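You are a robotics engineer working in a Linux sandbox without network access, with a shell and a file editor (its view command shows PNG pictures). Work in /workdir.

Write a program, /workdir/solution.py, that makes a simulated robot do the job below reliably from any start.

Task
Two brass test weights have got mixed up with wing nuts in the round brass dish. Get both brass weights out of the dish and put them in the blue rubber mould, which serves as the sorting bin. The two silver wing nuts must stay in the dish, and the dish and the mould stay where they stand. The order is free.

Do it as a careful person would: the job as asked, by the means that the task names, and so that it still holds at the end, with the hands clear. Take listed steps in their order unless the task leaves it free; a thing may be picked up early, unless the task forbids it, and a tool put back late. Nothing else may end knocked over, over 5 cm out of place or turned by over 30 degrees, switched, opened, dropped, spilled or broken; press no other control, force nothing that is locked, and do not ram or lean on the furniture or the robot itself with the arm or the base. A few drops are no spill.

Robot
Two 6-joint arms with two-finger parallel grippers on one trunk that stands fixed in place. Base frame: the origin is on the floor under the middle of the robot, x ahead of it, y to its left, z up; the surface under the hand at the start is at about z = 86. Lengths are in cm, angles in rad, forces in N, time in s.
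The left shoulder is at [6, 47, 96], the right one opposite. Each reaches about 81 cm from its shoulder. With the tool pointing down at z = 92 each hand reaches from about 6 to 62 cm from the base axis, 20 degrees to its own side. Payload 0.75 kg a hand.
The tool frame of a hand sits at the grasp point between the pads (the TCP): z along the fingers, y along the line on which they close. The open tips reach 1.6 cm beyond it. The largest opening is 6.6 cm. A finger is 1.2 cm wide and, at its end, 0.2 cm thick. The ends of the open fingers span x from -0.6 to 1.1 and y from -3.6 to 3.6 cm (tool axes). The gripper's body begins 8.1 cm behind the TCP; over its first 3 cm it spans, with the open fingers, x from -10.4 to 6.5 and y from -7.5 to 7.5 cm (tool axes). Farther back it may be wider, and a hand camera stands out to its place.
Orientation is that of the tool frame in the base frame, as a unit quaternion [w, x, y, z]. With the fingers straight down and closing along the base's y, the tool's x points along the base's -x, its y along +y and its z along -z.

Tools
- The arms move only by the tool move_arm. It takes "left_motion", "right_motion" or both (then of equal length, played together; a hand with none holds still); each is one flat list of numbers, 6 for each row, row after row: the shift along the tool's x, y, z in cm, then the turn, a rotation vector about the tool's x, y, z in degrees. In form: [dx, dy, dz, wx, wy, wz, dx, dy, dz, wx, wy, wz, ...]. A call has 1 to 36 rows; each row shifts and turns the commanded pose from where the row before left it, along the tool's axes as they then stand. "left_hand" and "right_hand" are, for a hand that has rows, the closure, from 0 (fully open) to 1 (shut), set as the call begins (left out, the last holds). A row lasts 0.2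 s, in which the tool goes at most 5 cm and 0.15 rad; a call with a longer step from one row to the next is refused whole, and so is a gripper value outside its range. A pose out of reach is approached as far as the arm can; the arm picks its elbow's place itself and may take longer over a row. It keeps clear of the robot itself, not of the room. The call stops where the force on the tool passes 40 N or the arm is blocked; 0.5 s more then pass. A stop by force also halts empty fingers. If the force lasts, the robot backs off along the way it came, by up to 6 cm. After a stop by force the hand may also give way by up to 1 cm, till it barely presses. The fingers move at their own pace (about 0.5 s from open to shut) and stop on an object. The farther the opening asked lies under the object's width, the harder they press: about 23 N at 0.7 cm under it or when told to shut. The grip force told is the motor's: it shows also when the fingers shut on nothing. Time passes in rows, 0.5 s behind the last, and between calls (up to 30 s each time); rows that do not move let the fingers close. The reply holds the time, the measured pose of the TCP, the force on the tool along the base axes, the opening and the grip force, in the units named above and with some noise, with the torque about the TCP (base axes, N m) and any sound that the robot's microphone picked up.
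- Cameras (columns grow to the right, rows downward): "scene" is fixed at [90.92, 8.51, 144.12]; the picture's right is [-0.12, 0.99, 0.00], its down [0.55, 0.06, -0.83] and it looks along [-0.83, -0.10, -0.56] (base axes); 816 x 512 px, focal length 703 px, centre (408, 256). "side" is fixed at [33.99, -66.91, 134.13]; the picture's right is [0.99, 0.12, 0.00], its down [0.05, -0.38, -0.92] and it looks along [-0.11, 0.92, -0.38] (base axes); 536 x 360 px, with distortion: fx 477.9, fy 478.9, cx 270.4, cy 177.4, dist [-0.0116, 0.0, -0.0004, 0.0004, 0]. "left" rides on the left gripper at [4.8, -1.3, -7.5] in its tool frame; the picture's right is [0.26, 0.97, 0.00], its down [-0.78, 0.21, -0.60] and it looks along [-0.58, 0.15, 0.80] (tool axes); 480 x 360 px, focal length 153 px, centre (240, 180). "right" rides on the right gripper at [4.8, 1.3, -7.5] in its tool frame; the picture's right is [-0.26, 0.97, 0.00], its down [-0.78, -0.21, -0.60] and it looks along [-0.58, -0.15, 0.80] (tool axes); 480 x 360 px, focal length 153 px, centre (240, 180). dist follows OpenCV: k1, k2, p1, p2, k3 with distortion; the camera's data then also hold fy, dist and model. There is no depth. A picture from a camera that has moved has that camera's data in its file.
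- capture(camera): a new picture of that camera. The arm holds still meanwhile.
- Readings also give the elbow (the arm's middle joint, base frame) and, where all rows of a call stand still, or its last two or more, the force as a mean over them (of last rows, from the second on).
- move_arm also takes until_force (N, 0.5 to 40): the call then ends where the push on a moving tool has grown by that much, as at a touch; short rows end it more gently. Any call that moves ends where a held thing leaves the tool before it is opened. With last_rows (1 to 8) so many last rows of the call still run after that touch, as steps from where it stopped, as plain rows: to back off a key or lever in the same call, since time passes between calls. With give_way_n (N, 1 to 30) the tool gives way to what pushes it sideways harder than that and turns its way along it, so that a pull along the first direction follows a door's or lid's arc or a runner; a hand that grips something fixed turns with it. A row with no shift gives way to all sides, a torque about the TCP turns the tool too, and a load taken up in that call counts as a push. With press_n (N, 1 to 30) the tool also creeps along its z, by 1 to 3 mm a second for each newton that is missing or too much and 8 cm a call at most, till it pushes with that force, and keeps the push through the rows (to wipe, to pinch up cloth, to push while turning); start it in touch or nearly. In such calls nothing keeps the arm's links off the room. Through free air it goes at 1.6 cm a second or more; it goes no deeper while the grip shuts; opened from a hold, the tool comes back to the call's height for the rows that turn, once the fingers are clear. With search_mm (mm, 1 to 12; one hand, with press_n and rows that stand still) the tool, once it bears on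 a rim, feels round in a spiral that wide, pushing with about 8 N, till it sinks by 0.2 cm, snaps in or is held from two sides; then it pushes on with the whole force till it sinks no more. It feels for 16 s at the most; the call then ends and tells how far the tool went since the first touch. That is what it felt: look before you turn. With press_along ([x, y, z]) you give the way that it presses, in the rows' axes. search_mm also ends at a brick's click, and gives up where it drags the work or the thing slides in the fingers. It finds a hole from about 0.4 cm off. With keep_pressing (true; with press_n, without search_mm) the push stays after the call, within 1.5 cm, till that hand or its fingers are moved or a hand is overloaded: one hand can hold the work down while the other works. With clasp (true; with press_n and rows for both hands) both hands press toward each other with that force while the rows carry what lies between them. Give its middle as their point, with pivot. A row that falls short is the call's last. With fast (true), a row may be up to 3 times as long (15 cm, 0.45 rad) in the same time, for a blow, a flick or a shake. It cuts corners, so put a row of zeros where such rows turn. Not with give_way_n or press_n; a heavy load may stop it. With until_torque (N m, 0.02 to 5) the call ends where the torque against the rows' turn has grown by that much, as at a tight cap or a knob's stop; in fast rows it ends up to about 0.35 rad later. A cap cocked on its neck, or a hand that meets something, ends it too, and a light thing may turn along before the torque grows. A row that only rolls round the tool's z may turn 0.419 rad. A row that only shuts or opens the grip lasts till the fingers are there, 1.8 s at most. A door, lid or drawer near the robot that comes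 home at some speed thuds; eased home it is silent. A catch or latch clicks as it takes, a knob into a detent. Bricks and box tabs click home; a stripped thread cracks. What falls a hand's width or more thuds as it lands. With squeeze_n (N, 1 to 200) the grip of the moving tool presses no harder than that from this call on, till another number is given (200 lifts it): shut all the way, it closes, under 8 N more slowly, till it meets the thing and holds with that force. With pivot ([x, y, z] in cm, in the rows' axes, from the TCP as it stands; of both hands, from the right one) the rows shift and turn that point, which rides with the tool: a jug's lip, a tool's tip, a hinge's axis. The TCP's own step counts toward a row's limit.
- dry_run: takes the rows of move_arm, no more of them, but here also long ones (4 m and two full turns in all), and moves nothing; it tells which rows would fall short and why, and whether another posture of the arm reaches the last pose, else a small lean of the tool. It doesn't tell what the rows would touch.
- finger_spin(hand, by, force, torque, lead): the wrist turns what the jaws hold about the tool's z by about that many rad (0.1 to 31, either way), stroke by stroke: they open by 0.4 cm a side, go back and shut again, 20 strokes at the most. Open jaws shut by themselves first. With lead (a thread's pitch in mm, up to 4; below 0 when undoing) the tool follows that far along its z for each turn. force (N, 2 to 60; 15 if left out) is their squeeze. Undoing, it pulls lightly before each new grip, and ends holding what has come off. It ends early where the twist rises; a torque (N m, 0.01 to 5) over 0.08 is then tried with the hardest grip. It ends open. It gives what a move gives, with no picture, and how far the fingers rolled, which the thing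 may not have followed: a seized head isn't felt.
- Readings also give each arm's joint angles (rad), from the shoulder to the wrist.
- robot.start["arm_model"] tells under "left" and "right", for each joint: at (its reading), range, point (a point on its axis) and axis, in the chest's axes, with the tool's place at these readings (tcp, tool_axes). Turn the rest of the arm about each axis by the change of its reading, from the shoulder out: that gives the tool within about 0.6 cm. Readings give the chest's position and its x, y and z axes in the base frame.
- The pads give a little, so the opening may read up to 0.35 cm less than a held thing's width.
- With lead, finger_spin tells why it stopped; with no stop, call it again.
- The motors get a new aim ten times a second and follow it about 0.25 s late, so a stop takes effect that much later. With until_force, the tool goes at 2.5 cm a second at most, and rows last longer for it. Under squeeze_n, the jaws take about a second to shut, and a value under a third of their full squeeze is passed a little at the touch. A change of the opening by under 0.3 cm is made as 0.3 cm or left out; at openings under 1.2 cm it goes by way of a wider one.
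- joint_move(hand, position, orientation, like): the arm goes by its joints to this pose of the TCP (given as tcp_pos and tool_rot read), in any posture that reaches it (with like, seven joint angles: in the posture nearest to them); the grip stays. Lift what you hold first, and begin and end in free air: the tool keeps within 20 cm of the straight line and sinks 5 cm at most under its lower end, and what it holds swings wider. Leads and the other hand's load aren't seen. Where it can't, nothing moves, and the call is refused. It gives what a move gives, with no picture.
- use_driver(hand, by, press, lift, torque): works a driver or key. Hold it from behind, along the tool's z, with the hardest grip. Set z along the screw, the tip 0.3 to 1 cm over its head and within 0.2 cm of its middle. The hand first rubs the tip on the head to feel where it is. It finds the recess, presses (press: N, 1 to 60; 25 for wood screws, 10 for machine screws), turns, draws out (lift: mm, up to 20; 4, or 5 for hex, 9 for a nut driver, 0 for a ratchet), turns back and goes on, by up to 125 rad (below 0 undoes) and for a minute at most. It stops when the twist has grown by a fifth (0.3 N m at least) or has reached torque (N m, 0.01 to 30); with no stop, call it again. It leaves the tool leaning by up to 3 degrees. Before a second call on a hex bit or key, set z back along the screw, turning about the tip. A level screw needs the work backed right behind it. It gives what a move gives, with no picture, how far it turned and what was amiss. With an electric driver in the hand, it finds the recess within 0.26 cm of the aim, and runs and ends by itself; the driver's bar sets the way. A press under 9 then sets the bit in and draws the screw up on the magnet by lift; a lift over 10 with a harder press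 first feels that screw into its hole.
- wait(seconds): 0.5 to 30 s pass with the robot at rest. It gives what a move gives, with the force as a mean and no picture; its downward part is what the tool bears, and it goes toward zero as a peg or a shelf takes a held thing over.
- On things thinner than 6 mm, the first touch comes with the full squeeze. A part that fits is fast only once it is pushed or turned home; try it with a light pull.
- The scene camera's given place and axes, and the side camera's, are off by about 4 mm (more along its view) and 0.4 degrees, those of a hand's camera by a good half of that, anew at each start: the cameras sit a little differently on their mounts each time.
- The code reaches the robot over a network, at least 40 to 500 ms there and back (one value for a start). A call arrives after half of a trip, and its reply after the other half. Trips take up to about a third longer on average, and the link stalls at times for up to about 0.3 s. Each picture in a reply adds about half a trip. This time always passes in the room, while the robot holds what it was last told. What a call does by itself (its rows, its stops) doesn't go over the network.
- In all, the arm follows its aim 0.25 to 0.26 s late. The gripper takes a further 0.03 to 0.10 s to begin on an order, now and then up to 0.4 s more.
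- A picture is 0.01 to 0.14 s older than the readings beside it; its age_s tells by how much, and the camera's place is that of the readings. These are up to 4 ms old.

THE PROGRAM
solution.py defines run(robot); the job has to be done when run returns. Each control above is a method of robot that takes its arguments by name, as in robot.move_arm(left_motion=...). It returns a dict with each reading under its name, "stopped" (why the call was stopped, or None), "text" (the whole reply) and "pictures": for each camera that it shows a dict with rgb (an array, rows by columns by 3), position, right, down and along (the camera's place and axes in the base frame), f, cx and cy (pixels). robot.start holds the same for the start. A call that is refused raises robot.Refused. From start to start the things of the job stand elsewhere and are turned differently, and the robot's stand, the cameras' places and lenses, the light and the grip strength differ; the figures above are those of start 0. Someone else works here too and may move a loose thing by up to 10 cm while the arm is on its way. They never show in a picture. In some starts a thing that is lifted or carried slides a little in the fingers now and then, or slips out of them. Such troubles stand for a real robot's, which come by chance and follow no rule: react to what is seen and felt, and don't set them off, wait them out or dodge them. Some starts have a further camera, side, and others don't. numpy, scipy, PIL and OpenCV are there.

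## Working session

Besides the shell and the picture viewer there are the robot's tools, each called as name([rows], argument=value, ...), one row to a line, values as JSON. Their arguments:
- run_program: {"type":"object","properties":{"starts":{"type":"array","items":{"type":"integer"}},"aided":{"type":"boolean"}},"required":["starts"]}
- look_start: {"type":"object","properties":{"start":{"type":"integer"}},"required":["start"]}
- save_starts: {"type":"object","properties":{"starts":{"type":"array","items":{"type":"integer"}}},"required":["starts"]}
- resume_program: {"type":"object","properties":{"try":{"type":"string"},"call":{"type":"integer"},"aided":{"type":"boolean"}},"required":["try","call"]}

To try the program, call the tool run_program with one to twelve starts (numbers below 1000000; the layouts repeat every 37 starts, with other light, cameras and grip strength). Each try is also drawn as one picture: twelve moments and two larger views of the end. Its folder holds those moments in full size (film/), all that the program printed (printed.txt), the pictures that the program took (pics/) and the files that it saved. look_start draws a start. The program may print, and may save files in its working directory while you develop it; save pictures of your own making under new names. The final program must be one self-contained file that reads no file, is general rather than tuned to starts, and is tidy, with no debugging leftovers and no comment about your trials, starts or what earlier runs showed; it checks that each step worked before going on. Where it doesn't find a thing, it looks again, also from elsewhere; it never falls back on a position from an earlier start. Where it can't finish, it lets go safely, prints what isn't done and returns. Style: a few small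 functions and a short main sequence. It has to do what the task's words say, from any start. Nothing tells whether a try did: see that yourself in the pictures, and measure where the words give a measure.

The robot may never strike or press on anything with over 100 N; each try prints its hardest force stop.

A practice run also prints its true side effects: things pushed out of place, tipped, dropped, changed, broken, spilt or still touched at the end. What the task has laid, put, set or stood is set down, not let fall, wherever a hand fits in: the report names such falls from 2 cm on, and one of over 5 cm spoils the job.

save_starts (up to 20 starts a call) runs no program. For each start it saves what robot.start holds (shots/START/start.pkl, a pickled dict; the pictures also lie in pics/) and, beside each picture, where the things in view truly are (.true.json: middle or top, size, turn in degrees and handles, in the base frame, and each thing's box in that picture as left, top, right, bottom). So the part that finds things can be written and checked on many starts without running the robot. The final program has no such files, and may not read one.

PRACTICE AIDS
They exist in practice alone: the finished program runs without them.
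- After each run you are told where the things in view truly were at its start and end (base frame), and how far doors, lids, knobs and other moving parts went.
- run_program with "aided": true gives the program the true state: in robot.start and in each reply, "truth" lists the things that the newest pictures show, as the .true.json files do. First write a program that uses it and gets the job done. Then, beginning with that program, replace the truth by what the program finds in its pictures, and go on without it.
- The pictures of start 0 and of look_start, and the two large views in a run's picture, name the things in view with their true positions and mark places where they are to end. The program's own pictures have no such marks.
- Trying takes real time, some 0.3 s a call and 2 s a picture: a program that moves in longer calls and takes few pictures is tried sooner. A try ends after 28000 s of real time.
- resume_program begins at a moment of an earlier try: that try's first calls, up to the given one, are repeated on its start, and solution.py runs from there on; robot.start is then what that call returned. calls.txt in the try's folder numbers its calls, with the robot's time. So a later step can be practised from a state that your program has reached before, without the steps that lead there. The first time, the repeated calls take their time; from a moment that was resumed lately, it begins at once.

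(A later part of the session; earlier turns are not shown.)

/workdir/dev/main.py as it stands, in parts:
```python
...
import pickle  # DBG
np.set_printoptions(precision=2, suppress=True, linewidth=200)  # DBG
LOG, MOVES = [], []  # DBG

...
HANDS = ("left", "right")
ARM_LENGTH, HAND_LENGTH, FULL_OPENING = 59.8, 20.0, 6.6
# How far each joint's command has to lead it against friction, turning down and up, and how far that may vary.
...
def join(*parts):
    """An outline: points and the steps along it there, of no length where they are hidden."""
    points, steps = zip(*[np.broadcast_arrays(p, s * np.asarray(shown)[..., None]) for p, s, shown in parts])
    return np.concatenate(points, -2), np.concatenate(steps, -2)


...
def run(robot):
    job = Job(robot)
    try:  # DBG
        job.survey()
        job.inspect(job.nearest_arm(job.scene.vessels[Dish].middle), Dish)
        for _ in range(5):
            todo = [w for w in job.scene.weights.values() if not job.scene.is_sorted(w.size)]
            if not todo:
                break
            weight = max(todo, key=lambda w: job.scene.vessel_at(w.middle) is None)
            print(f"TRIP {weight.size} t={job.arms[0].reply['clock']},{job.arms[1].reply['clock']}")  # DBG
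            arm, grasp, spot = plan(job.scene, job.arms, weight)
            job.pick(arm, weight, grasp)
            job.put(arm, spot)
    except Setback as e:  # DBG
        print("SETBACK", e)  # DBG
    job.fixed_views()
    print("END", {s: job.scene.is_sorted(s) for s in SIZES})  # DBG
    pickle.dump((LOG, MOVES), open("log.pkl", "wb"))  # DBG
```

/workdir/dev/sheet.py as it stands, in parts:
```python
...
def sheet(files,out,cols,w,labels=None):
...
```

```bash
cd /workdir; ls runs/010_start3 runs/007_start24; ls runs/007_start24/pics | head; cat runs/007_start24/calls.txt | head -20; cat dev/util.py dev/sheet.py dev/t8.py; cat dev/layouts.py
```

```text
runs/007_start24:
calls.txt
film
film.png
log.pkl
pics
printed.txt
solution.py

runs/010_start3:
calls.txt
film
film.png
pics
printed.txt
solution.py
000_left.json
000_left.png
000_right.json
000_right.png
000_scene.json
000_scene.png
000_side.json
000_side.png
003_scene.json
003_scene.png
1 1.9 s move_arm
2 4.7 s move_arm
3 4.8 s capture
4 4.9 s capture
5 8.4 s move_arm
6 10.4 s move_arm
7 10.5 s capture
8 16.0 s move_arm
9 19.2 s move_arm
10 20.5 s move_arm
11 20.6 s capture
12 22.5 s move_arm
13 23.6 s move_arm
14 24.4 s move_arm
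15 24.5 s capture
16 25.8 s move_arm
17 26.6 s move_arm
18 27.5 s move_arm
19 28.3 s move_arm
20 29.1 s move_arm
import sys; sys.path.insert(0,'/workdir/dev')
from sheet import sheet
from layouts import truth
import json,cv2,numpy as np,pickle,glob,os
from scipy.spatial.transform import Rotation as Rot
def proj(p,X):
    d=np.asarray(X,float)-p['position']
    z=d@p['along']
    return np.stack([p['cx']+p['f']*(d@p['right'])/z,p['cy']+p['f']*(d@p['down'])/z],-1)
def start(s): return pickle.load(open(f'/workdir/shots/{s}/start.pkl','rb'))
def circle(c,r,z,n=90):
    a=np.linspace(0,2*np.pi,n); return np.stack([c[0]+r*np.cos(a),c[1]+r*np.sin(a),np.full(n,z)],1)
def zoom(p,X,half,k,curves=(),col=(0,0,255)):
    u,v=np.round(proj(p,X)).astype(int)
    im=np.pad(p['rgb'][:,:,::-1],((400,400),(400,400),(0,0)))[v+400-half:v+400+half,u+400-half:u+400+half]
    im=cv2.resize(im,None,fx=k,fy=k,interpolation=cv2.INTER_CUBIC)
    for c in curves:
        q=(proj(p,c)-[u-half,v-half]+0.5)*k-0.5
        for a in q: cv2.circle(im,(int(round(a[0])),int(round(a[1]))),1,col,-1)
    return im
def pose(r,h):
    w,x,y,z=r[h+'_tool_rot']
    return np.array(r[h+'_tcp_pos'],float),Rot.from_quat([x,y,z,w]).as_matrix()
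def fk(model,q,chest=np.array([0,0,96.])):
    p=np.array(model['tcp'],float);R=np.array(model['tool_axes'],float).T
    R=Rot.from_matrix(R).as_matrix()
    for j in range(6,-1,-1):
        a=np.array(model['axis'][j],float)
        if not a.any(): continue
        Q=Rot.from_rotvec(a/np.linalg.norm(a)*(q[j]-model['at'][j])).as_matrix();c=np.array(model['point'][j])
        p=c+Q@(p-c);R=Q@R
    return p+chest,R
def ik(model,p,R,q0):
    from scipy.optimize import least_squares
    idx=[0,1,3,4,5,6]
    def f(x):
        q=np.zeros(7);q[idx]=x;a,A=fk(model,q)
        return np.r_[a-p,20*Rot.from_matrix(A@R.T).as_rotvec()]
    s=least_squares(f,np.array(q0)[idx]);q=np.zeros(7);q[idx]=s.x
    return q
def campose(st,h,p):
    ax=lambda q:np.array([q['right'],q['down'],q['along']])
    t0,R0=pose(st,h);p0=st['pictures'][h]
    R=Rot.from_matrix(ax(p).T@ax(p0)@R0).as_matrix()
    return p['position']-R@R0.T@(p0['position']-t0),R
import sys,cv2,numpy as np
def sheet(files,out,cols,w,labels=None):
    ims=[]
    for i,f in enumerate(files):
        im=cv2.imread(f) if isinstance(f,str) else f
        h=int(im.shape[0]*w/im.shape[1]); im=cv2.resize(im,(w,h),interpolation=cv2.INTER_AREA if w<im.shape[1] else cv2.INTER_CUBIC)
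        l=labels[i] if labels else (f[-28:] if isinstance(f,str) else str(i))
        cv2.putText(im,str(l),(3,14),0,0.5,(0,0,0),3);cv2.putText(im,str(l),(3,14),0,0.5,(0,255,255),1)
        ims.append(im)
    H=max(i.shape[0] for i in ims)
    ims=[np.pad(i,((0,H-i.shape[0]),(0,0),(0,0))) for i in ims]
    while len(ims)%cols: ims.append(np.zeros_like(ims[0]))
    cv2.imwrite(out,np.vstack([np.hstack(ims[i:i+cols]) for i in range(0,len(ims),cols)]))
if __name__=='__main__':
    sheet(sys.argv[4:],sys.argv[1],int(sys.argv[2]),int(sys.argv[3]))
from util import *
import main as M, time, sys
from main import *
class Fake:
    def __init__(s,st): s.start=st
for s in range(37):
    st=start(s);T=truth(s);sc=Scene();arms=[Arm(Fake(st),n) for n in SHOULDERS]
    W={k:np.array(T[n][0]['centre'][:2]) for k,n in(('large','large test weight'),('small','middle test weight'))}
    c=(W['large']+W['small'])/2;B=np.r_[T['soap mould'][0]['centre'][:2],np.radians(T['soap mould'][0]['yaw'])]
    sc.update(Dish(c));sc.update(Mould(B));y=np.radians(T['large test weight'][0]['yaw'])
    sc.nuts=np.array([np.r_[n['centre'][:2],87.5]+k*heading(y) for n in T['wing nut'] for k in np.linspace(-1.5,1.5,7)])
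    sc.weights={k:Weight(k,np.r_[W[k],86.4+SIZES[k][1]/2],UP) for k in W}
    for n in('scene','side'): sc.remember_bare(n,View(st['pictures'][n]))
    if len(sys.argv)>1 and str(s) not in sys.argv[1:]: continue
    for k in W:
        t=time.time();print(s,k,end='')
        try: plan(sc,arms,sc.weights[k])
        except Setback as e: print(e)
import pickle,json,glob,os,sys
import numpy as np
def truth(s):
    T={}
    for f in glob.glob(f'/workdir/shots/{s}/pics/*.true.json'):
        for t in json.load(open(f))['things']:
            T.setdefault(t['name'],[])
            if all(t['centre']!=u['centre'] for u in T[t['name']]): T[t['name']].append(t)
    return T
def tilt(d,z=88.6):
    for th in range(0,80):
        t=np.radians(th)
        if np.sqrt(60.3**2-(20*np.cos(t)+z-96)**2)+20*np.sin(t)>=d: return th
    return 99
if __name__=='__main__':
  for s in range(37):
    T=truth(s)
    L=np.array(T['large test weight'][0]['centre'][:2]);M=np.array(T['middle test weight'][0]['centre'][:2]);B=np.array(T['soap mould'][0]['centre'][:2])
    yaw=np.radians(T['large test weight'][0]['yaw']); 
    inj=T['injector rack'][0]['centre'][:2] if 'injector rack' in T else None
    R=np.array([[np.cos(yaw),np.sin(yaw)],[-np.sin(yaw),np.cos(yaw)]])
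    o=''
    for n,sh in(('R',(6,-47)),('L',(6,47))):
        o+=f' {n}: '+' '.join(f'{np.linalg.norm(p-sh):5.1f}({tilt(np.linalg.norm(p-sh)):2d})' for p in (L,M,B))
    ex=''
    if inj is not None:
        ex=f" bench: dish {np.round(R@((L+M)/2-inj),1)} mould {np.round(R@(B-inj),1)}"
        for k in('battery charger switch','blow booth door','injector tester pump lever'):
            if k in T: ex+=f" {k[:7]} {np.round(R@(np.array(T[k][0]['centre'][:2])-inj),1)}"
    print(f'{s:2d}',o,f"myaw {T['soap mould'][0]['yaw']%180:4.0f}",ex)
```

```bash
cd /workdir; python3 - <<'E'
import re
s=open('dev/main.py').read()
out=[]
for l in s.split('\n'):
    if l.rstrip().endswith('# DBG') and 'print(' in l and 'set_printoptions' not in l:
        l=l.replace('print(','dbg(')
    out.append(l)
s='\n'.join(out)
s=s.replace("LOG, MOVES = [], []  # DBG","LOG, MOVES, TEXT = [], [], []  # DBG\ndef dbg(*a): TEXT.append(' '.join(map(str, a)))  # DBG")
s=s.replace("59.8, 20.0, 6.6","58.6, 20.0, 6.6")
s=s.replace('''    pickle.dump((LOG, MOVES), open("log.pkl", "wb"))  # DBG''','''    pickle.dump((LOG, MOVES), open("log.pkl", "wb")); open("dbg.txt", "w").write("\\n".join(TEXT) + "\\n"); print(*TEXT[-2:], sep="\\n")  # DBG''')
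open('dev/main.py','w').write(s)
E
cp dev/main.py solution.py; python3 dev/layouts.py | cut -c1-110
```

```text
 0  R:  48.9( 0)  55.3( 0)  69.9(32) L:  63.6(14)  62.4(10)  44.8( 0) myaw    1  bench: dish [ -8.9 -44. ] mou
 1  R:  46.4( 0)  52.8( 0)  75.2(50) L:  72.1(39)  71.7(37)  67.1(24) myaw   27  bench: dish [ -7.8 -44. ] mou
 2  R:  58.7( 0)  65.1(18)  64.8(17) L:  74.0(45)  74.1(45)  56.1( 0) myaw   30  bench: dish [  9.3 -44. ] mou
 3  R:  50.1( 0)  56.5( 0)  61.5( 8) L:  75.8(52)  74.6(47)  46.7( 0) myaw  110  bench: dish [  3.4 -44. ] mou
 4  R:  59.1( 1)  65.5(19)  74.1(46) L:  69.8(31)  69.8(31)  52.9( 0) myaw   16  bench: dish [  4.4 -44.1] mou
 5  R:  50.9( 0)  57.1( 0)  69.9(32) L:  67.7(25)  67.8(26)  64.9(17) myaw  163  bench: dish [ -0.9 -38. ] mou
 6  R:  48.4( 0)  54.7( 0)  63.8(14) L:  74.0(45)  73.8(44)  64.1(15) myaw    0  bench: dish [ -4.5 -44. ] mou
 7  R:  60.3( 4)  66.5(22)  73.1(42) L:  88.5(99)  88.9(99)  73.5(44) myaw   11  bench: dish [ 15.8 -44.1] mou
 8  R:  42.6( 0)  49.0( 0)  62.3(10) L:  67.4(24)  65.4(19)  44.9( 0) myaw   64  bench: dish [ -5.8 -44. ] mou
 9  R:  44.2( 0)  50.5( 0)  66.5(22) L:  71.1(36)  70.7(34)  68.0(26) myaw   84  bench: dish [ -4. -44.] mould
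10  R:  65.4(19)  71.7(37)  71.9(38) L:  77.9(62)  78.1(64)  62.7(11) myaw  172  bench: dish [ 16.5 -43.9] mou
11  R:  41.4( 0)  47.7( 0)  67.7(25) L:  73.7(44)  72.6(40)  62.0( 9) myaw   96  bench: dish [ -6.4 -44.1] mou
12  R:  59.0( 1)  65.4(19)  73.6(44) L:  73.2(43)  72.8(41)  66.4(21) myaw   14  bench: dish [  8.4 -44. ] mou
13  R:  58.2( 0)  64.6(16)  63.1(12) L:  83.6(99)  84.4(99)  62.2(10) myaw   61  bench: dish [ 13.6 -43.9] mou
14  R:  42.8( 0)  49.1( 0)  58.8( 0) L:  70.5(34)  69.5(31)  53.5( 0) myaw   25  bench: dish [ -5.3 -44. ] mou
15  R:  59.2( 1)  65.6(19)  69.7(31) L:  74.4(47)  74.5(47)  58.3( 0) myaw   75  bench: dish [  5.5 -43.9] mou
16  R:  60.6( 5)  67.1(23)  78.1(64) L:  74.3(46)  74.4(47)  49.7( 0) myaw    9  bench: dish [  6.4 -44. ] mou
17  R:  55.3( 0)  61.6( 8)  68.7(28) L:  81.5(99)  81.7(99)  59.6( 2) myaw  120  bench: dish [  9.9 -44.1] mou
18  R:  43.1( 0)  49.4( 0)  58.0( 0) L:  68.7(28)  67.7(25)  56.0( 0) myaw  150  bench: dish [ -6.  -44.1] mou
19  R:  60.2( 4)  66.5(22)  75.3(50) L:  73.3(43)  73.8(44)  66.7(22) myaw   16  bench: dish [  4.5 -44. ] mou
20  R:  52.3( 0)  58.6( 0)  74.4(47) L:  67.5(25)  67.4(24)  52.6( 0) myaw   14  bench: dish [ -0.7 -38.2] mou
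21  R:  44.8( 0)  51.1( 0)  60.8( 6) L:  65.9(20)  64.6(16)  56.0( 0) myaw    0  bench: dish [ -7.4 -44. ] mou
22  R:  43.6( 0)  50.0( 0)  55.5( 0) L:  84.0(99)  83.4(99)  68.3(27) myaw   91 
23  R:  42.4( 0)  48.6( 0)  63.1(12) L:  71.3(36)  70.8(35)  63.7(14) myaw  107  bench: dish [ -3.9 -44. ] mou
24  R:  61.8( 9)  68.2(27)  80.9(99) L:  56.3( 0)  56.1( 0)  48.9( 0) myaw  176  bench: dish [ -1.1 -33.6] mou
25  R:  59.0( 0)  65.2(18)  77.0(58) L:  60.1( 4)  60.1( 4)  50.2( 0) myaw  145  bench: dish [ -0.9 -33.8] mou
26  R:  51.6( 0)  57.9( 0)  64.5(16) L:  61.4( 7)  60.5( 5)  45.1( 0) myaw   11  bench: dish [ -1.2 -33.3] mou
27  R:  50.8( 0)  57.3( 0)  64.3(15) L:  77.4(59)  77.2(59)  58.1( 0) myaw  108  bench: dish [ -0.7 -47.1] mou
28  R:  53.6( 0)  60.0( 3)  68.5(27) L:  74.6(47)  73.8(45)  50.1( 0) myaw  153  bench: dish [  2. -44.] mould
29  R:  39.8( 0)  46.2( 0)  58.3( 0) L:  83.7(99)  83.1(99)  71.6(37) myaw  171 
30  R:  54.8( 0)  61.2( 7)  68.8(28) L:  72.8(41)  72.8(41)  62.5(10) myaw   85  bench: dish [  3.7 -44. ] mou
31  R:  37.8( 0)  43.9( 0)  60.2( 4) L:  69.2(30)  68.1(26)  62.1( 9) myaw   76  bench: dish [ -9.2 -43.9] mou
32  R:  64.7(17)  71.0(35)  72.7(41) L:  77.3(59)  77.4(60)  56.8( 0) myaw  137  bench: dish [ 16.1 -44. ] mou
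33  R:  57.4( 0)  63.8(14)  72.7(41) L:  72.9(41)  72.9(41)  62.2(10) myaw  141  bench: dish [  7.8 -43.9] mou
34  R:  44.5( 0)  50.9( 0)  61.6( 8) L:  70.2(33)  69.5(30)  57.7( 0) myaw   75  bench: dish [ -7.2 -44. ] mou
35  R:  58.2( 0)  64.5(16)  67.9(26) L:  82.0(99)  82.9(99)  61.2( 7) myaw  127  bench: dish [ 15.4 -44. ] mou
36  R:  45.4( 0)  51.8( 0)  61.8( 8) L:  76.7(56)  76.6(56)  59.8( 3) myaw  127  bench: dish [  2.3 -43.9] mou
```

run_program(starts=[0,1,3,7,10], aided=true)

```text
start 0: the program ran to its end; ended at 63 s after 39 calls; force stops 0; side effects: none; picture: runs/011_start0/film.png
truly, at the start (base frame, cm): middle test weight middle [41.3, -4.4, 88.0], turned 5.0 degrees; soap mould middle [37.6, 15.3, 88.5], turned 1.0 degrees; large test weight middle [36.6, -8.8, 88.2], turned 5.0 degrees; brass dish middle [38.9, -6.6, 88.9], turned 5.0 degrees; wing nut middle [41.6, -8.9, 87.2], turned 5.0 degrees; wing nut middle [36.2, -4.3, 87.2], turned 5.0 degrees; workshop rag middle [47.8, -28.6, 86.1], its own corners [[41.4, -38.5, 86.1], [56.0, -36.6, 86.1], [54.0, -19.1, 86.1], [39.4, -20.9, 86.2]], 100% lying open; diesel injector middle [44.5, 32.0, 92.5], turned 5.0 degrees; diesel injector middle [44.2, 36.0, 92.5], turned 5.0 degrees; diesel injector middle [43.9, 40.0, 92.5], turned 5.0 degrees; injector rack middle [44.0, 38.0, 88.0], turned 5.0 degrees; vice crank middle [34.7, -53.1, 94.3], turned to 0.0 degrees (shut 0.0, open 360.0); diesel injector middle [43.5, 44.0, 92.5], turned 5.0 degrees; blow booth door middle [68.9, -29.3, 97.7], turned to 0.0 degrees (shut 0.0, open 105.0); bench vice jaw middle [46.0, -52.1, 94.3], slid to 0.0 (shut 0.0, open 5.6)
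truly, at the end (base frame, cm): middle test weight middle [53.8, -7.5, 87.6], turned 10.0 degrees; soap mould middle [37.6, 15.3, 88.5], turned 1.0 degrees; large test weight middle [36.6, -8.8, 88.2], turned 5.0 degrees; diesel injector middle [44.2, 36.0, 92.5], turned 5.0 degrees; diesel injector middle [44.5, 32.0, 92.5], turned 5.0 degrees; diesel injector middle [43.9, 40.0, 92.5], turned 5.0 degrees; vice crank middle [34.7, -53.1, 94.3], turned to 0.0 degrees (shut 0.0, open 360.0); diesel injector middle [43.5, 44.0, 92.5], turned 5.0 degrees; injector rack middle [44.0, 38.0, 88.0], turned 5.0 degrees; bench vice jaw middle [46.0, -52.1, 94.3], slid to 0.0 (shut 0.0, open 5.6); workshop rag middle [47.8, -28.6, 86.1], its own corners [[41.4, -38.5, 86.1], [56.0, -36.6, 86.1], [54.0, -19.1, 86.1], [39.4, -20.9, 86.2]], 100% lying open; rusty pipe nipple middle [41.4, 57.6, 87.3], turned 95.0 degrees; wing nut middle [41.6, -8.9, 87.2], turned 5.0 degrees; brass dish middle [38.9, -6.6, 88.9], turned 5.0 degrees; wing nut middle [36.2, -4.3, 87.2], turned 5.0 degrees; rusty coach bolt middle [40.3, 63.3, 86.9], turned 95.0 degrees
truly, parts that move: vice crank turns from 0 (shut) to 360 (open) degrees: 0 at the start, 0 to 0 on the way, 0 at the end; blow booth door turns from 0 (shut) to 105 (open) degrees: 0 at the start, 0 to 0 on the way, 0 at the end; bench vice jaw slides from 0 (shut) to 56 (open) mm: 0 at the start, 0 to 0 on the way, 0 at the end; battery charger switch turns from 0 (shut) to 70 (open) degrees: -0 at the start, -0 to -0 on the way, -0 at the end; injector tester pump lever turns from 0 (shut) to 40 (open) degrees: -0 at the start, -0 to -0 on the way, -0 at the end; pressure pipe union turns from 0 (shut) to 85 (open) degrees: 85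 at the start, 85 to 85 on the way, 85 at the end
SETBACK the small weight is no longer where it was
END {'large': False, 'small': False}

start 1: the program ran to its end; ended at 71 s after 41 calls; force stops 0; side effects: none; picture: runs/011_start1/film.png
truly, at the start (base frame, cm): middle test weight middle [46.0, -12.5, 88.0], turned -4.0 degrees; soap mould middle [59.2, 6.1, 88.5], turned -153.0 degrees; large test weight middle [40.7, -16.2, 88.2], turned -4.0 degrees; brass dish middle [43.3, -14.3, 88.9], turned -4.0 degrees; wing nut middle [41.0, -11.7, 87.2], turned -4.0 degrees; wing nut middle [45.6, -17.0, 87.2], turned -4.0 degrees; diesel injector middle [53.7, 23.0, 92.5], turned -4.0 degrees; workshop rag middle [47.6, -37.4, 86.1], its own corners [[39.7, -46.2, 86.1], [54.4, -46.6, 86.1], [55.2, -29.0, 86.1], [40.4, -28.5, 86.2]], 100% lying open; diesel injector middle [54.0, 27.0, 92.5], turned -4.0 degrees; diesel injector middle [54.3, 31.0, 92.5], turned -4.0 degrees; injector rack middle [54.2, 29.0, 88.0], turned -4.0 degrees; diesel injector middle [54.6, 35.0, 92.5], turned -4.0 degrees; vice crank middle [30.8, -59.6, 94.3], turned to 0.0 degrees (shut 0.0, open 360.0)
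truly, at the end (base frame, cm): middle test weight middle [46.0, -12.5, 88.0], turned -4.0 degrees; soap mould middle [59.2, 6.1, 88.5], turned -153.0 degrees; large test weight middle [40.4, -2.1, 87.8], turned 12.0 degrees; vice crank middle [30.8, -59.6, 94.3], turned to 0.0 degrees (shut 0.0, open 360.0); workshop rag middle [47.6, -37.4, 86.1], its own corners [[39.7, -46.2, 86.1], [54.4, -46.6, 86.1], [55.2, -29.0, 86.1], [40.4, -28.5, 86.2]], 100% lying open; brass dish middle [43.3, -14.3, 88.9], turned -4.0 degrees; wing nut middle [45.6, -17.0, 87.2], turned -4.0 degrees; diesel injector middle [54.3, 31.0, 92.5], turned -4.0 degrees; wing nut middle [41.0, -11.7, 87.2], turned -4.0 degrees; diesel injector middle [54.0, 27.0, 92.5], turned -4.0 degrees; diesel injector middle [54.6, 35.0, 92.5], turned -4.0 degrees; bench vice jaw middle [42.2, -60.4, 94.3], slid to 0.0 (shut 0.0, open 5.6); diesel injector middle [53.7, 23.0, 92.5], turned -4.0 degrees; injector rack middle [54.2, 29.0, 88.0], turned -4.0 degrees; rusty pipe nipple middle [54.6, 48.8, 87.3], turned 86.0 degrees; rusty coach bolt middle [54.5, 54.5, 86.9], turned 86.0 degrees
truly, parts that move: vice crank turns from 0 (shut) to 360 (open) degrees: 0 at the start, 0 to 0 on the way, 0 at the end; bench vice jaw slides from 0 (shut) to 56 (open) mm: 0 at the start, 0 to 0 on the way, 0 at the end; battery charger switch turns from 0 (shut) to 70 (open) degrees: -0 at the start, -0 to -0 on the way, -0 at the end; blow booth door turns from 0 (shut) to 105 (open) degrees: 0 at the start, 0 to 0 on the way, 0 at the end; injector tester pump lever turns from 0 (shut) to 40 (open) degrees: -0 at the start, -0 to -0 on the way, -0 at the end
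SETBACK the large weight is no longer where it was
END {'large': False, 'small': False}

start 3: the program ran to its end; ended at 72 s after 39 calls; force stops 0; side effects: weights on the floor; picture: runs/011_start3/film.png
truly, at the start (base frame, cm): middle test weight middle [50.8, -12.6, 88.0], turned 7.0 degrees; soap mould middle [32.4, 8.5, 88.5], turned -70.0 degrees; large test weight middle [46.3, -17.2, 88.2], turned 7.0 degrees; diesel injector middle [40.5, 22.4, 92.5], turned 7.0 degrees; wing nut middle [45.8, -12.7, 87.2], turned 7.0 degrees; diesel injector middle [40.0, 26.4, 92.5], turned 7.0 degrees; brass dish middle [48.6, -14.9, 88.9], turned 7.0 degrees; diesel injector middle [39.6, 30.4, 92.5], turned 7.0 degrees; wing nut middle [51.3, -17.1, 87.2], turned 7.0 degrees; injector rack middle [39.8, 28.4, 88.0], turned 7.0 degrees; diesel injector middle [39.1, 34.3, 92.5], turned 7.0 degrees; workshop rag middle [45.6, -38.0, 86.1], its own corners [[39.5, -48.2, 86.1], [54.0, -45.9, 86.1], [51.5, -28.4, 86.1], [36.9, -30.7, 86.2]], 100% lying open; injector tester pump lever middle [66.8, 23.4, 109.9], turned to -0.0 degrees (shut 0.0, open 40.0); blow booth door middle [66.7, -38.2, 97.7], turned to 0.0 degrees (shut 0.0, open 105.0); battery charger switch middle [69.6, -12.5, 90.5], turned to -0.0 degrees (shut 0.0, open 70.0)
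truly, at the end (base frame, cm): middle test weight middle [50.8, -12.6, 88.0], turned 7.0 degrees; soap mould middle [32.4, 8.5, 88.5], turned -70.0 degrees; diesel injector middle [39.1, 34.3, 92.5], turned 7.0 degrees; diesel injector middle [39.6, 30.4, 92.5], turned 7.0 degrees; diesel injector middle [40.0, 26.4, 92.5], turned 7.0 degrees; diesel injector middle [40.5, 22.4, 92.5], turned 7.0 degrees; injector rack middle [39.8, 28.4, 88.0], turned 7.0 degrees; rusty pipe nipple middle [36.6, 47.9, 87.3], turned 97.0 degrees; rusty coach bolt middle [35.3, 53.5, 86.9], turned 97.0 degrees; workshop rag middle [45.6, -38.0, 86.1], its own corners [[39.5, -48.2, 86.1], [54.0, -45.9, 86.1], [51.5, -28.4, 86.1], [36.9, -30.7, 86.2]], 100% lying open; vice crank middle [33.2, -63.0, 94.3], turned to 0.0 degrees (shut 0.0, open 360.0); rusty hinge strap middle [35.2, 60.1, 86.4], turned 97.0 degrees; wing nut middle [45.8, -12.7, 87.2], turned 7.0 degrees; brass dish middle [48.6, -14.9, 88.9], turned 7.0 degrees; bench vice jaw middle [44.5, -61.7, 94.3], slid to 0.0 (shut 0.0, open 5.6); wing nut middle [51.3, -17.1, 87.2], turned 7.0 degrees
truly, parts that move: injector tester pump lever turns from 0 (shut) to 40 (open) degrees: -0 at the start, -0 to -0 on the way, -0 at the end; blow booth door turns from 0 (shut) to 105 (open) degrees: 0 at the start, 0 to 0 on the way, 0 at the end; battery charger switch turns from 0 (shut) to 70 (open) degrees: -0 at the start, -0 to -0 on the way, -0 at the end; vice crank turns from 0 (shut) to 360 (open) degrees: 0 at the start, 0 to 0 on the way, 0 at the end; bench vice jaw slides from 0 (shut) to 56 (open) mm: 0 at the start, 0 to 0 on the way, 0 at the end; wire wheel switch turns from 0 (shut) to 70 (open) degrees: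 0 at the start, 0 to 0 on the way, 0 at the end
SETBACK the large weight is no longer where it was
END {'large': False, 'small': False}

start 7: the program ran to its end; ended at 31 s after 23 calls; force stops 0; side effects: none; picture: runs/011_start7/film.png
truly, at the start (base frame, cm): middle test weight middle [66.1, -18.5, 88.0], turned -2.0 degrees; soap mould middle [62.3, -0.3, 88.5], turned -169.0 degrees; large test weight middle [61.0, -22.3, 88.2], turned -2.0 degrees; diesel injector middle [49.1, 18.2, 92.5], turned -2.0 degrees; diesel injector middle [49.2, 22.2, 92.5], turned -2.0 degrees; diesel injector middle [49.4, 26.2, 92.5], turned -2.0 degrees; injector rack middle [49.3, 24.2, 88.0], turned -2.0 degrees; diesel injector middle [49.6, 30.2, 92.5], turned -2.0 degrees; workshop rag middle [44.7, -42.3, 86.1], its own corners [[37.1, -51.3, 86.1], [51.8, -51.3, 86.1], [52.0, -33.7, 86.1], [37.3, -33.7, 86.2]], 100% lying open; wing nut middle [61.2, -17.8, 87.2], turned -2.0 degrees
truly, at the end (base frame, cm): middle test weight middle [65.9, -19.0, 88.0], turned -3.0 degrees; soap mould middle [62.3, -0.3, 88.5], turned -169.0 degrees; large test weight middle [60.7, -22.7, 88.2], turned -3.0 degrees; diesel injector middle [49.6, 30.2, 92.5], turned -2.0 degrees; diesel injector middle [49.4, 26.2, 92.5], turned -2.0 degrees; diesel injector middle [49.2, 22.2, 92.5], turned -2.0 degrees; workshop rag middle [44.7, -42.3, 86.1], its own corners [[37.1, -51.3, 86.1], [51.8, -51.3, 86.1], [52.0, -33.7, 86.1], [37.3, -33.7, 86.2]], 100% lying open; diesel injector middle [49.1, 18.2, 92.5], turned -2.0 degrees; injector rack middle [49.3, 24.2, 88.0], turned -2.0 degrees; rusty pipe nipple middle [49.2, 44.0, 87.3], turned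 88.0 degrees; vice crank middle [28.6, -65.0, 94.3], turned to 0.0 degrees (shut 0.0, open 360.0); rusty coach bolt middle [48.9, 49.8, 86.9], turned 88.0 degrees; bench vice jaw middle [40.0, -65.5, 94.3], slid to 0.0 (shut 0.0, open 5.6); rusty hinge strap middle [49.7, 56.2, 86.4], turned 88.0 degrees
truly, parts that move: vice crank turns from 0 (shut) to 360 (open) degrees: 0 at the start, 0 to 0 on the way, 0 at the end; bench vice jaw slides from 0 (shut) to 56 (open) mm: 0 at the start, 0 to 0 on the way, 0 at the end; blow booth door turns from 0 (shut) to 105 (open) degrees: 0 at the start, 0 to 0 on the way, 0 at the end; battery charger switch turns from 0 (shut) to 70 (open) degrees: -0 at the start, -0 to -0 on the way, -0 at the end
SETBACK the large weight is no longer where it was
END {'large': False, 'small': False}

start 10: the program ran to its end; ended at 34 s after 25 calls; force stops 0; side effects: none; picture: runs/011_start10/film.png
truly, at the start (base frame, cm): middle test weight middle [64.2, -5.1, 88.0], turned 5.0 degrees; soap mould middle [53.9, 6.6, 88.5], turned 172.0 degrees; large test weight middle [59.6, -9.5, 88.2], turned 5.0 degrees; diesel injector middle [42.2, 29.0, 92.5], turned 5.0 degrees; diesel injector middle [41.8, 33.0, 92.5], turned 5.0 degrees; diesel injector middle [41.4, 37.0, 92.5], turned 5.0 degrees; workshop rag middle [46.0, -31.6, 86.1], its own corners [[39.7, -41.5, 86.1], [54.3, -39.6, 86.1], [52.1, -22.0, 86.1], [37.5, -24.0, 86.2]], 100% lying open; injector rack middle [41.6, 35.0, 88.0], turned 5.0 degrees; diesel injector middle [41.1, 41.0, 92.5], turned 5.0 degrees; wing nut middle [59.2, -5.1, 87.2], turned 5.0 degrees; brass dish middle [61.9, -7.3, 88.9], turned 5.0 degrees
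truly, at the end (base frame, cm): middle test weight middle [63.5, -5.6, 88.0], turned 5.0 degrees; soap mould middle [53.9, 6.6, 88.5], turned 172.0 degrees; large test weight middle [58.9, -10.1, 88.2], turned 5.0 degrees; diesel injector middle [41.8, 33.0, 92.5], turned 5.0 degrees; diesel injector middle [41.4, 37.0, 92.5], turned 5.0 degrees; diesel injector middle [42.2, 29.0, 92.5], turned 5.0 degrees; diesel injector middle [41.1, 41.0, 92.5], turned 5.0 degrees; injector rack middle [41.6, 35.0, 88.0], turned 5.0 degrees; vice crank middle [33.1, -56.2, 94.3], turned to 0.0 degrees (shut 0.0, open 360.0); workshop rag middle [46.0, -31.6, 86.1], its own corners [[39.7, -41.5, 86.1], [54.3, -39.6, 86.1], [52.1, -22.0, 86.1], [37.5, -24.0, 86.2]], 100% lying open; bench vice jaw middle [44.4, -55.1, 94.3], slid to 0.0 (shut 0.0, open 5.6); rusty pipe nipple middle [38.8, 54.6, 87.3], turned 95.0 degrees; rusty coach bolt middle [37.7, 60.2, 86.9], turned 95.0 degrees; rusty hinge strap middle [37.6, 66.7, 86.4], turned 95.0 degrees; blow booth door middle [67.1, -32.1, 97.7], turned to 0.0 degrees (shut 0.0, open 105.0)
truly, parts that move: vice crank turns from 0 (shut) to 360 (open) degrees: 0 at the start, 0 to 0 on the way, 0 at the end; bench vice jaw slides from 0 (shut) to 56 (open) mm: 0 at the start, 0 to 0 on the way, 0 at the end; blow booth door turns from 0 (shut) to 105 (open) degrees: 0 at the start, 0 to 0 on the way, 0 at the end; battery charger switch turns from 0 (shut) to 70 (open) degrees: -0 at the start, -0 to -0 on the way, -0 at the end
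SETBACK the large weight is no longer where it was
END {'large': False, 'small': False}
```

```bash
cd /workdir; for s in 0 3; do echo "=== $s"; cat runs/011_start$s/dbg.txt | cut -c1-220; done
```

```text
=== 0
      dish [39.85 -6.57] level -0.10 [-0.2 -0.2] score 1.07
      mould [38.22 15.07  0.01] level -0.03 [-0.3 -0.1] score 1.06
  inspect dish right 0.0
    settle z 99.05 [-0.17  0.08  0.05]
      dish [38.91 -6.94] level 0.08 [-4.7 -1.2] score 1.10
      weights [0.78, 0.54, 0.83, 0.68] small [41.59 -4.91 87.45] [-0.  0.  1.]
      weights [0.78, 0.54] large [36.47 -8.82 87.66] [0. 0. 1.]
TRIP small t=2.5,10.5
    handover [51.  0. 86.] cost 1.4 room 6.7 gap 7.1
    routes [13.1, 17.6, 31.9, 7.4] spot [51.  0. 86.] 
         right cost 0.6 yaw -7 pitch 20 gap 0.86 unseen 0.0 stretch 48.6 pos [41.54 -4.96 88.69]
         -> right cost 1.3 yaw 0 pitch 25 gap 0.78 unseen 0.0 stretch 56.5 pos [50.88 -0.13 88.36]
    settle z 95.25
      dish [38.95 -6.71] level -0.33 [-5.3 -3.1] score 1.11
      track small by [-0.19 -0.04  0.1 ] axis [-0.01  0.    1.  ] score 1.07
    settle z 91.82 [0.1  0.01 0.04]
      dish [38.82 -6.5 ] level -0.39 [-3.9 -2.7] score 1.04
      track small by [ 0.12 -0.07 -0.11] axis [-0.01 -0.    1.  ] score 0.99
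    settle z 89.69 [ 0.06 -0.12  0.01]
      dish [38.96 -6.53] level -0.35 [-3.8 -3.6] score 1.02
      track small by [-0.04  0.05 -0.08] axis [-0.01  0.    1.  ] score 0.94
    settle z 88.44 [-0.01 -0.06 -0.16]
      dish [39.05 -6.54] level -0.36 [-3.7 -4. ] score 0.77
      track small by [-0.06 -0.    0.02] axis [-0.02 -0.    1.  ] score 1.07
    miss [-0.04 -0.05 -0.2 ]
    gripped 2.1 held [0.23 0.01 1.02] [-0.33  0.01 -0.94]
    put right cost 2.3 yaw 0 pitch 25 gap 0.59 unseen 0.0 stretch 57.4 pos [50.85 -0.16 88.17]
    settle z 95.25
      track small by [0.07 0.01 0.01] axis [-0.07 -0.06  1.  ] score 1.02
    hold [ 0.17 -0.04  1.04] [-0.33  0.01 -0.95] width 2.1
    put right cost 2.3 yaw 0 pitch 25 gap 0.59 unseen 0.0 stretch 57.4 pos [50.77 -0.17 88.17]
    settle z 95.25
      track small by [-0.   -0.01  0.03] axis [-0.07 -0.07  1.  ] score 1.01
    hold [ 0.17 -0.05  1.01] [-0.32  0.01 -0.95] width 2.1
    settle z 91.45 [-0.01  0.17  0.27]
      track small by [-0.06  0.01 -0.01] axis [-0.07 -0.07  0.99] score 1.08
    hold [ 0.2  -0.01  1.  ] [-0.33  0.01 -0.95] width 2.1
    settle z 88.07 [-0.06  0.1  -0.11]
      track small by [-0.07 -0.05  0.16] axis [-0.03 -0.02  1.  ] score 0.81
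    hold [0.21 0.01 0.82] [-0.39  0.01 -0.92] width 2.11
    release at [50.81  0.05 87.23] [-0.03 -0.02  1.  ] low 86.14
TRIP small t=2.5,37.1
    routes [3.3, 22.6] spot None 
         left cost 1.1 yaw 0 pitch 25 gap 0.86 unseen 0.0 stretch 57.2 pos [50.7   0.16 88.27]
         -> left cost 2.2 yaw -40 pitch 15 gap 0.66 unseen 0.0 stretch 45.1 pos [40.23 14.43 88.95]
    settle z 94.77 [-0.02 -0.04 -0.  ]
      track small by [-0.07 -0.28  0.26] axis [-0.01  0.    1.  ] score 0.99
    settle z 91.91 [ 0.   -0.21  0.37]
      track small by [-0.72 -1.55  0.3 ] axis [-0.01  0.    1.  ] score 0.14
SETBACK the small weight is no longer where it was
END {'large': False, 'small': False}
=== 3
      dish [ 48.59 -14.62] level 0.15 [0.3 0. ] score 1.09
      mould [31.95  8.29  1.92] level 0.20 [-0.1  0.2] score 0.93
  inspect dish right 0.0
    settle z 99.16 [ 0.01 -0.07  0.16]
      dish [ 49.  -14.1] level -0.24 [0.6 2.2] score 1.06
      weights [0.93, 0.49, 0.85, 0.7] large [ 46.61 -16.36  87.64] [-0. -0.  1.]
      weights [0.85, 0.7] small [ 51.39 -11.86  87.45] [-0. -0.  1.]
TRIP large t=2.8,10.6
    handover [27. -6. 86.] cost 0.0 room 7.0 gap 8.2
    routes [287.5, 11.6, 282.0, 6.9] spot [27. -6. 86.] 
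         right cost 0.7 yaw 7 pitch -15 gap 0.72 unseen 0.0 stretch 57.4 pos [ 46.95 -16.03  88.75]
         -> right cost 0.3 yaw -10 pitch -15 gap 1.20 unseen 0.0 stretch 52.8 pos [27.29 -5.62 88.36]
    settle z 95.70
      dish [ 48.75 -14.23] level 0.23 [-0.1  3.9] score 1.11
      track large by [0.07 0.1  0.1 ] axis [-0. -0.  1.] score 0.65
    settle z 91.37 [ 0.    0.07 -0.47]
      dish [ 48.67 -14.23] level 0.22 [0.  4.4] score 1.10
      track large by [-0.04 -0.01  0.08] axis [-0.01 -0.    1.  ] score 0.78
    settle z 89.65 [-0.15 -0.06 -1.04] [-0.01  0.13 -0.27]
      dish [ 48.66 -14.21] level 0.15 [0.2 4.4] score 1.02
      track large by [ 0.07  0.01 -0.14] axis [-0. -0.  1.] score 0.79
    settle z 88.71 [-0.02  0.01 -0.07]
      dish [ 48.69 -14.23] level 0.15 [0.2 4.1] score 1.07
      track large by [ 0.03  0.   -0.13] axis [0. 0. 1.] score 0.86
    miss [-0.08  0.02  0.06]
    gripped 2.48 held [ 0.12 -0.07  1.24] [ 0.25 -0.   -0.97]
    put right cost 0.3 yaw -10 pitch -15 gap 1.27 unseen 0.0 stretch 52.3 pos [27.26 -5.65 88.43]
    settle z 95.94
      track large by [ 0.02 -0.01 -0.06] axis [-0.01  0.    1.  ] score 0.97
    hold [ 0.11 -0.02  1.29] [ 0.27  0.01 -0.96] width 2.48
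    put right cost 0.3 yaw -10 pitch -15 gap 1.33 unseen 0.0 stretch 52.3 pos [27.25 -5.64 88.49]
    settle z 94.87 [-0.21 -0.04 -0.11]
      track large by [-0.05 -0.01  0.07] axis [ 0.01 -0.    1.  ] score 0.99
    hold [0.16 0.01 1.24] [ 0.25 -0.01 -0.97] width 2.48
    settle z 91.60 [-0.11  0.12  0.12]
      track large by [ 0.08 -0.01 -0.19] axis [0.01 0.01 1.  ] score 0.93
    hold [ 0.07 -0.06  1.41] [ 0.25 -0.   -0.97] width 2.48
    settle z 88.55 [-0.08  0.1   0.07]
      track large by [-0.04 -0.01  0.13] axis [-0.    0.02  1.  ] score 0.82
    hold [ 0.13 -0.03  1.3 ] [ 0.24  0.01 -0.97] width 2.48
    release at [26.91 -5.93 87.33] [-0.    0.02  1.  ] low 86.06
TRIP large t=2.8,45.1
    routes [3.9, 5.8] spot None 
         left cost 0.1 yaw -22 pitch 5 gap 1.20 unseen 0.0 stretch 56.8 pos [26.91 -6.1  88.47]
         -> left cost 3.8 yaw 70 pitch 5 gap 0.47 unseen 6.0 stretch 49.9 pos [33.36  6.65 88.97]
    settle z 95.13 [-0.12  0.05  0.16]
      track large by [-1.78  1.58 -0.28] axis [ 0. -0.  1.] score 0.30
SETBACK the large weight is no longer where it was
END {'large': False, 'small': False}
```

View /workdir/runs/011_start3/film.png

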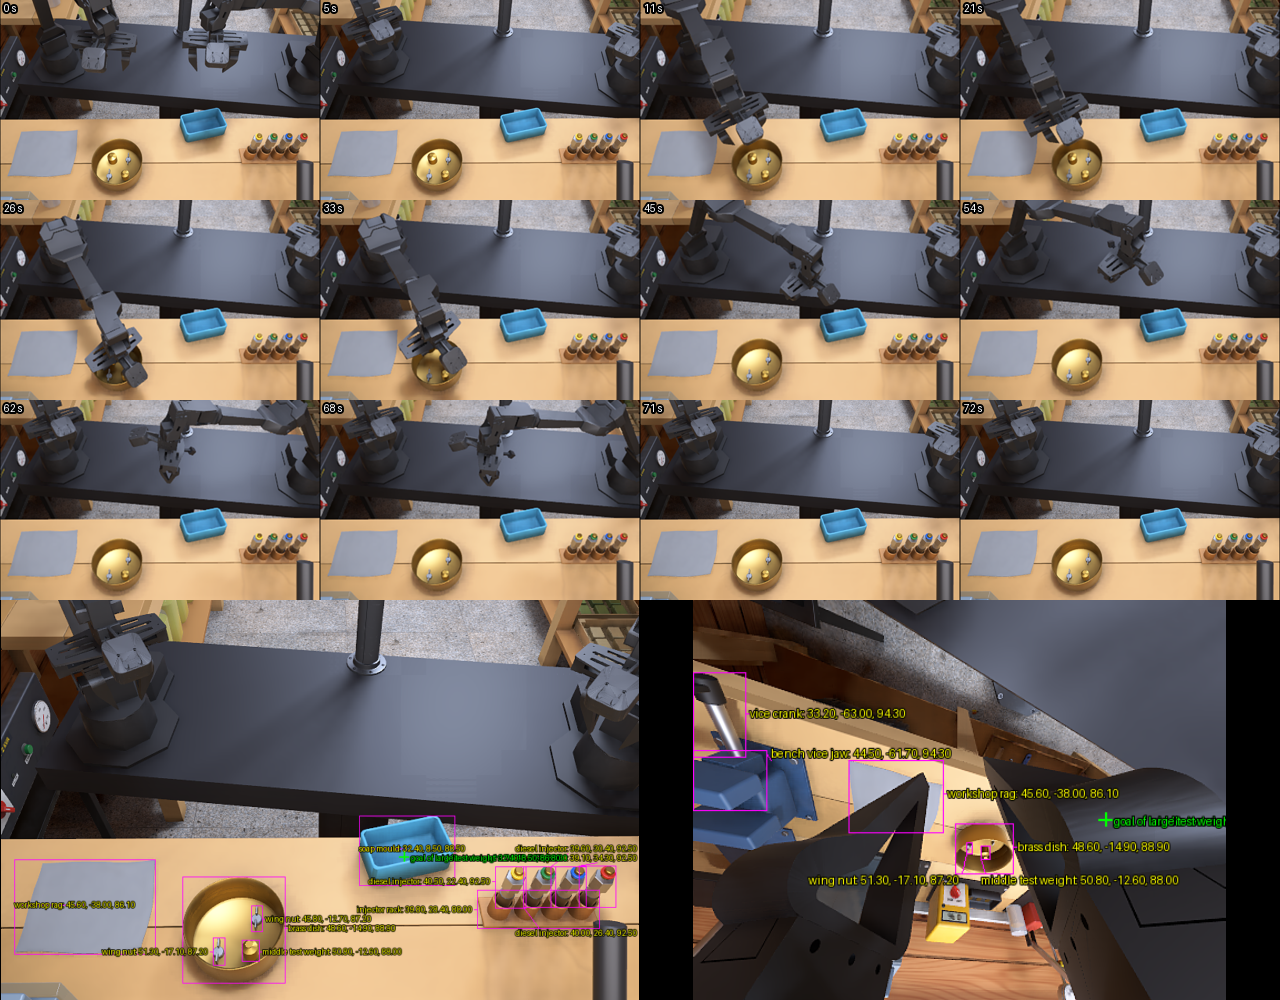

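```bash
cd /workdir; for s in 1 7 10; do echo "=== $s"; tail -n 14 runs/011_start$s/dbg.txt | cut -c1-200; done; python3 - <<'E'
import sys; sys.path.insert(0,'dev')
from util import *
fs=[]
for s,n in ((0,3),(1,3),(7,3),(10,3)):
    f=[x for x in sorted(glob.glob(f'runs/011_start{s}/pics/*.png')) if 'left' in x or 'right' in x][-n:]
    fs+=f
sheet(fs,'dev/a.png',3,480)
E
```

```text
=== 1
      track large by [ 0.05 -0.07  0.04] axis [-0.11 -0.11  0.99] score 1.06
    hold [ 0.11 -0.11  1.21] [-0.02  0.01 -1.  ] width 2.51
    release at [44.98  0.03 87.56] [-0.11 -0.11  0.99] low 86.13
TRIP large t=2.6,43.7
    handover [45.  0. 86.] cost 0.3 room 7.0 gap 7.5
    routes [14.2, 37.1] spot None 
         left cost 5.5 yaw -60 pitch 40 gap 1.03 unseen 7.1 stretch 56.1 pos [45.11  0.39 88.4 ]
         -> left cost 8.7 yaw -30 pitch 35 gap 0.15 unseen 0.0 stretch 57.2 pos [57.42  5.2  89.74]
    settle z 95.19 [-0.   -0.2   0.29]
      track large by [ 0.2  -0.25 -0.65] axis [-0.01 -0.01  1.  ] score 1.00
    settle z 91.03 [-0.05 -0.24  0.28]
      track large by [-1.99 -1.52 -0.23] axis [-0.01 -0.01  1.  ] score 0.39
SETBACK the large weight is no longer where it was
END {'large': False, 'small': False}
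=== 7
    settle z 95.42
      dish [ 63.68 -20.29] level -0.51 [ 0.9 -0.3] score 1.09
      track large by [ 0.06 -0.01 -0.12] axis [-0.01 -0.    1.  ] score 1.01
    settle z 91.81 [0.03 0.1  0.05]
      dish [ 63.55 -20.57] level -0.52 [ 0.1 -0.6] score 1.01
      track large by [ 0.22  0.19 -0.14] axis [-0.01 -0.01  1.  ] score 0.93
    settle z 89.86 [-0.04  0.15  0.24]
      dish [ 63.16 -20.46] level -0.67 [ 0.4 -0.7] score 1.01
      track large by [ 0.19 -0.2   0.  ] axis [-0.01 -0.01  1.  ] score 0.52
    settle z 89.50 [0.22 0.28 0.97] [0.24 0.29 0.92] [0.25 0.28 0.9 ] [0.21 0.23 0.88]
      dish [ 63.72 -20.08] level -1.03 [ 1.4 -3. ] score 0.98
      track large by [ 0.81 -0.31  0.12] axis [-0.02 -0.01  1.  ] score 0.28
SETBACK the large weight is no longer where it was
END {'large': False, 'small': False}
=== 10
    settle z 95.57
      dish [62.   -7.17] level -0.80 [-2.8  0.5] score 1.08
      track large by [ 0.13  0.02 -0.12] axis [-0.01 -0.    1.  ] score 0.86
    settle z 91.72 [-0.14  0.   -0.02]
      dish [61.9  -7.36] level -0.91 [-3.  0.] score 0.99
      track large by [ 0.23  0.24 -0.14] axis [-0.01 -0.01  1.  ] score 0.74
    settle z 89.85 [0.1  0.2  0.36] [0.17 0.23 0.27] [-0.09  0.04  0.25]
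      dish [61.39 -7.61] level -0.96 [-2.8  0.2] score 0.96
      track large by [ 0.26  0.06 -0.13] axis [-0.01 -0.01  1.  ] score 0.53
    settle z 89.69 [0.27 0.23 1.27] [0.24 0.2  1.25] [0.2  0.16 1.24] [0.13 0.18 1.22]
      dish [62.73 -7.79] level -1.47 [-2.1 -3.2] score 0.92
      track large by [0.64 0.59 0.1 ] axis [-0.01 -0.01  1.  ] score 0.03
SETBACK the large weight is no longer where it was
END {'large': False, 'small': False}
```

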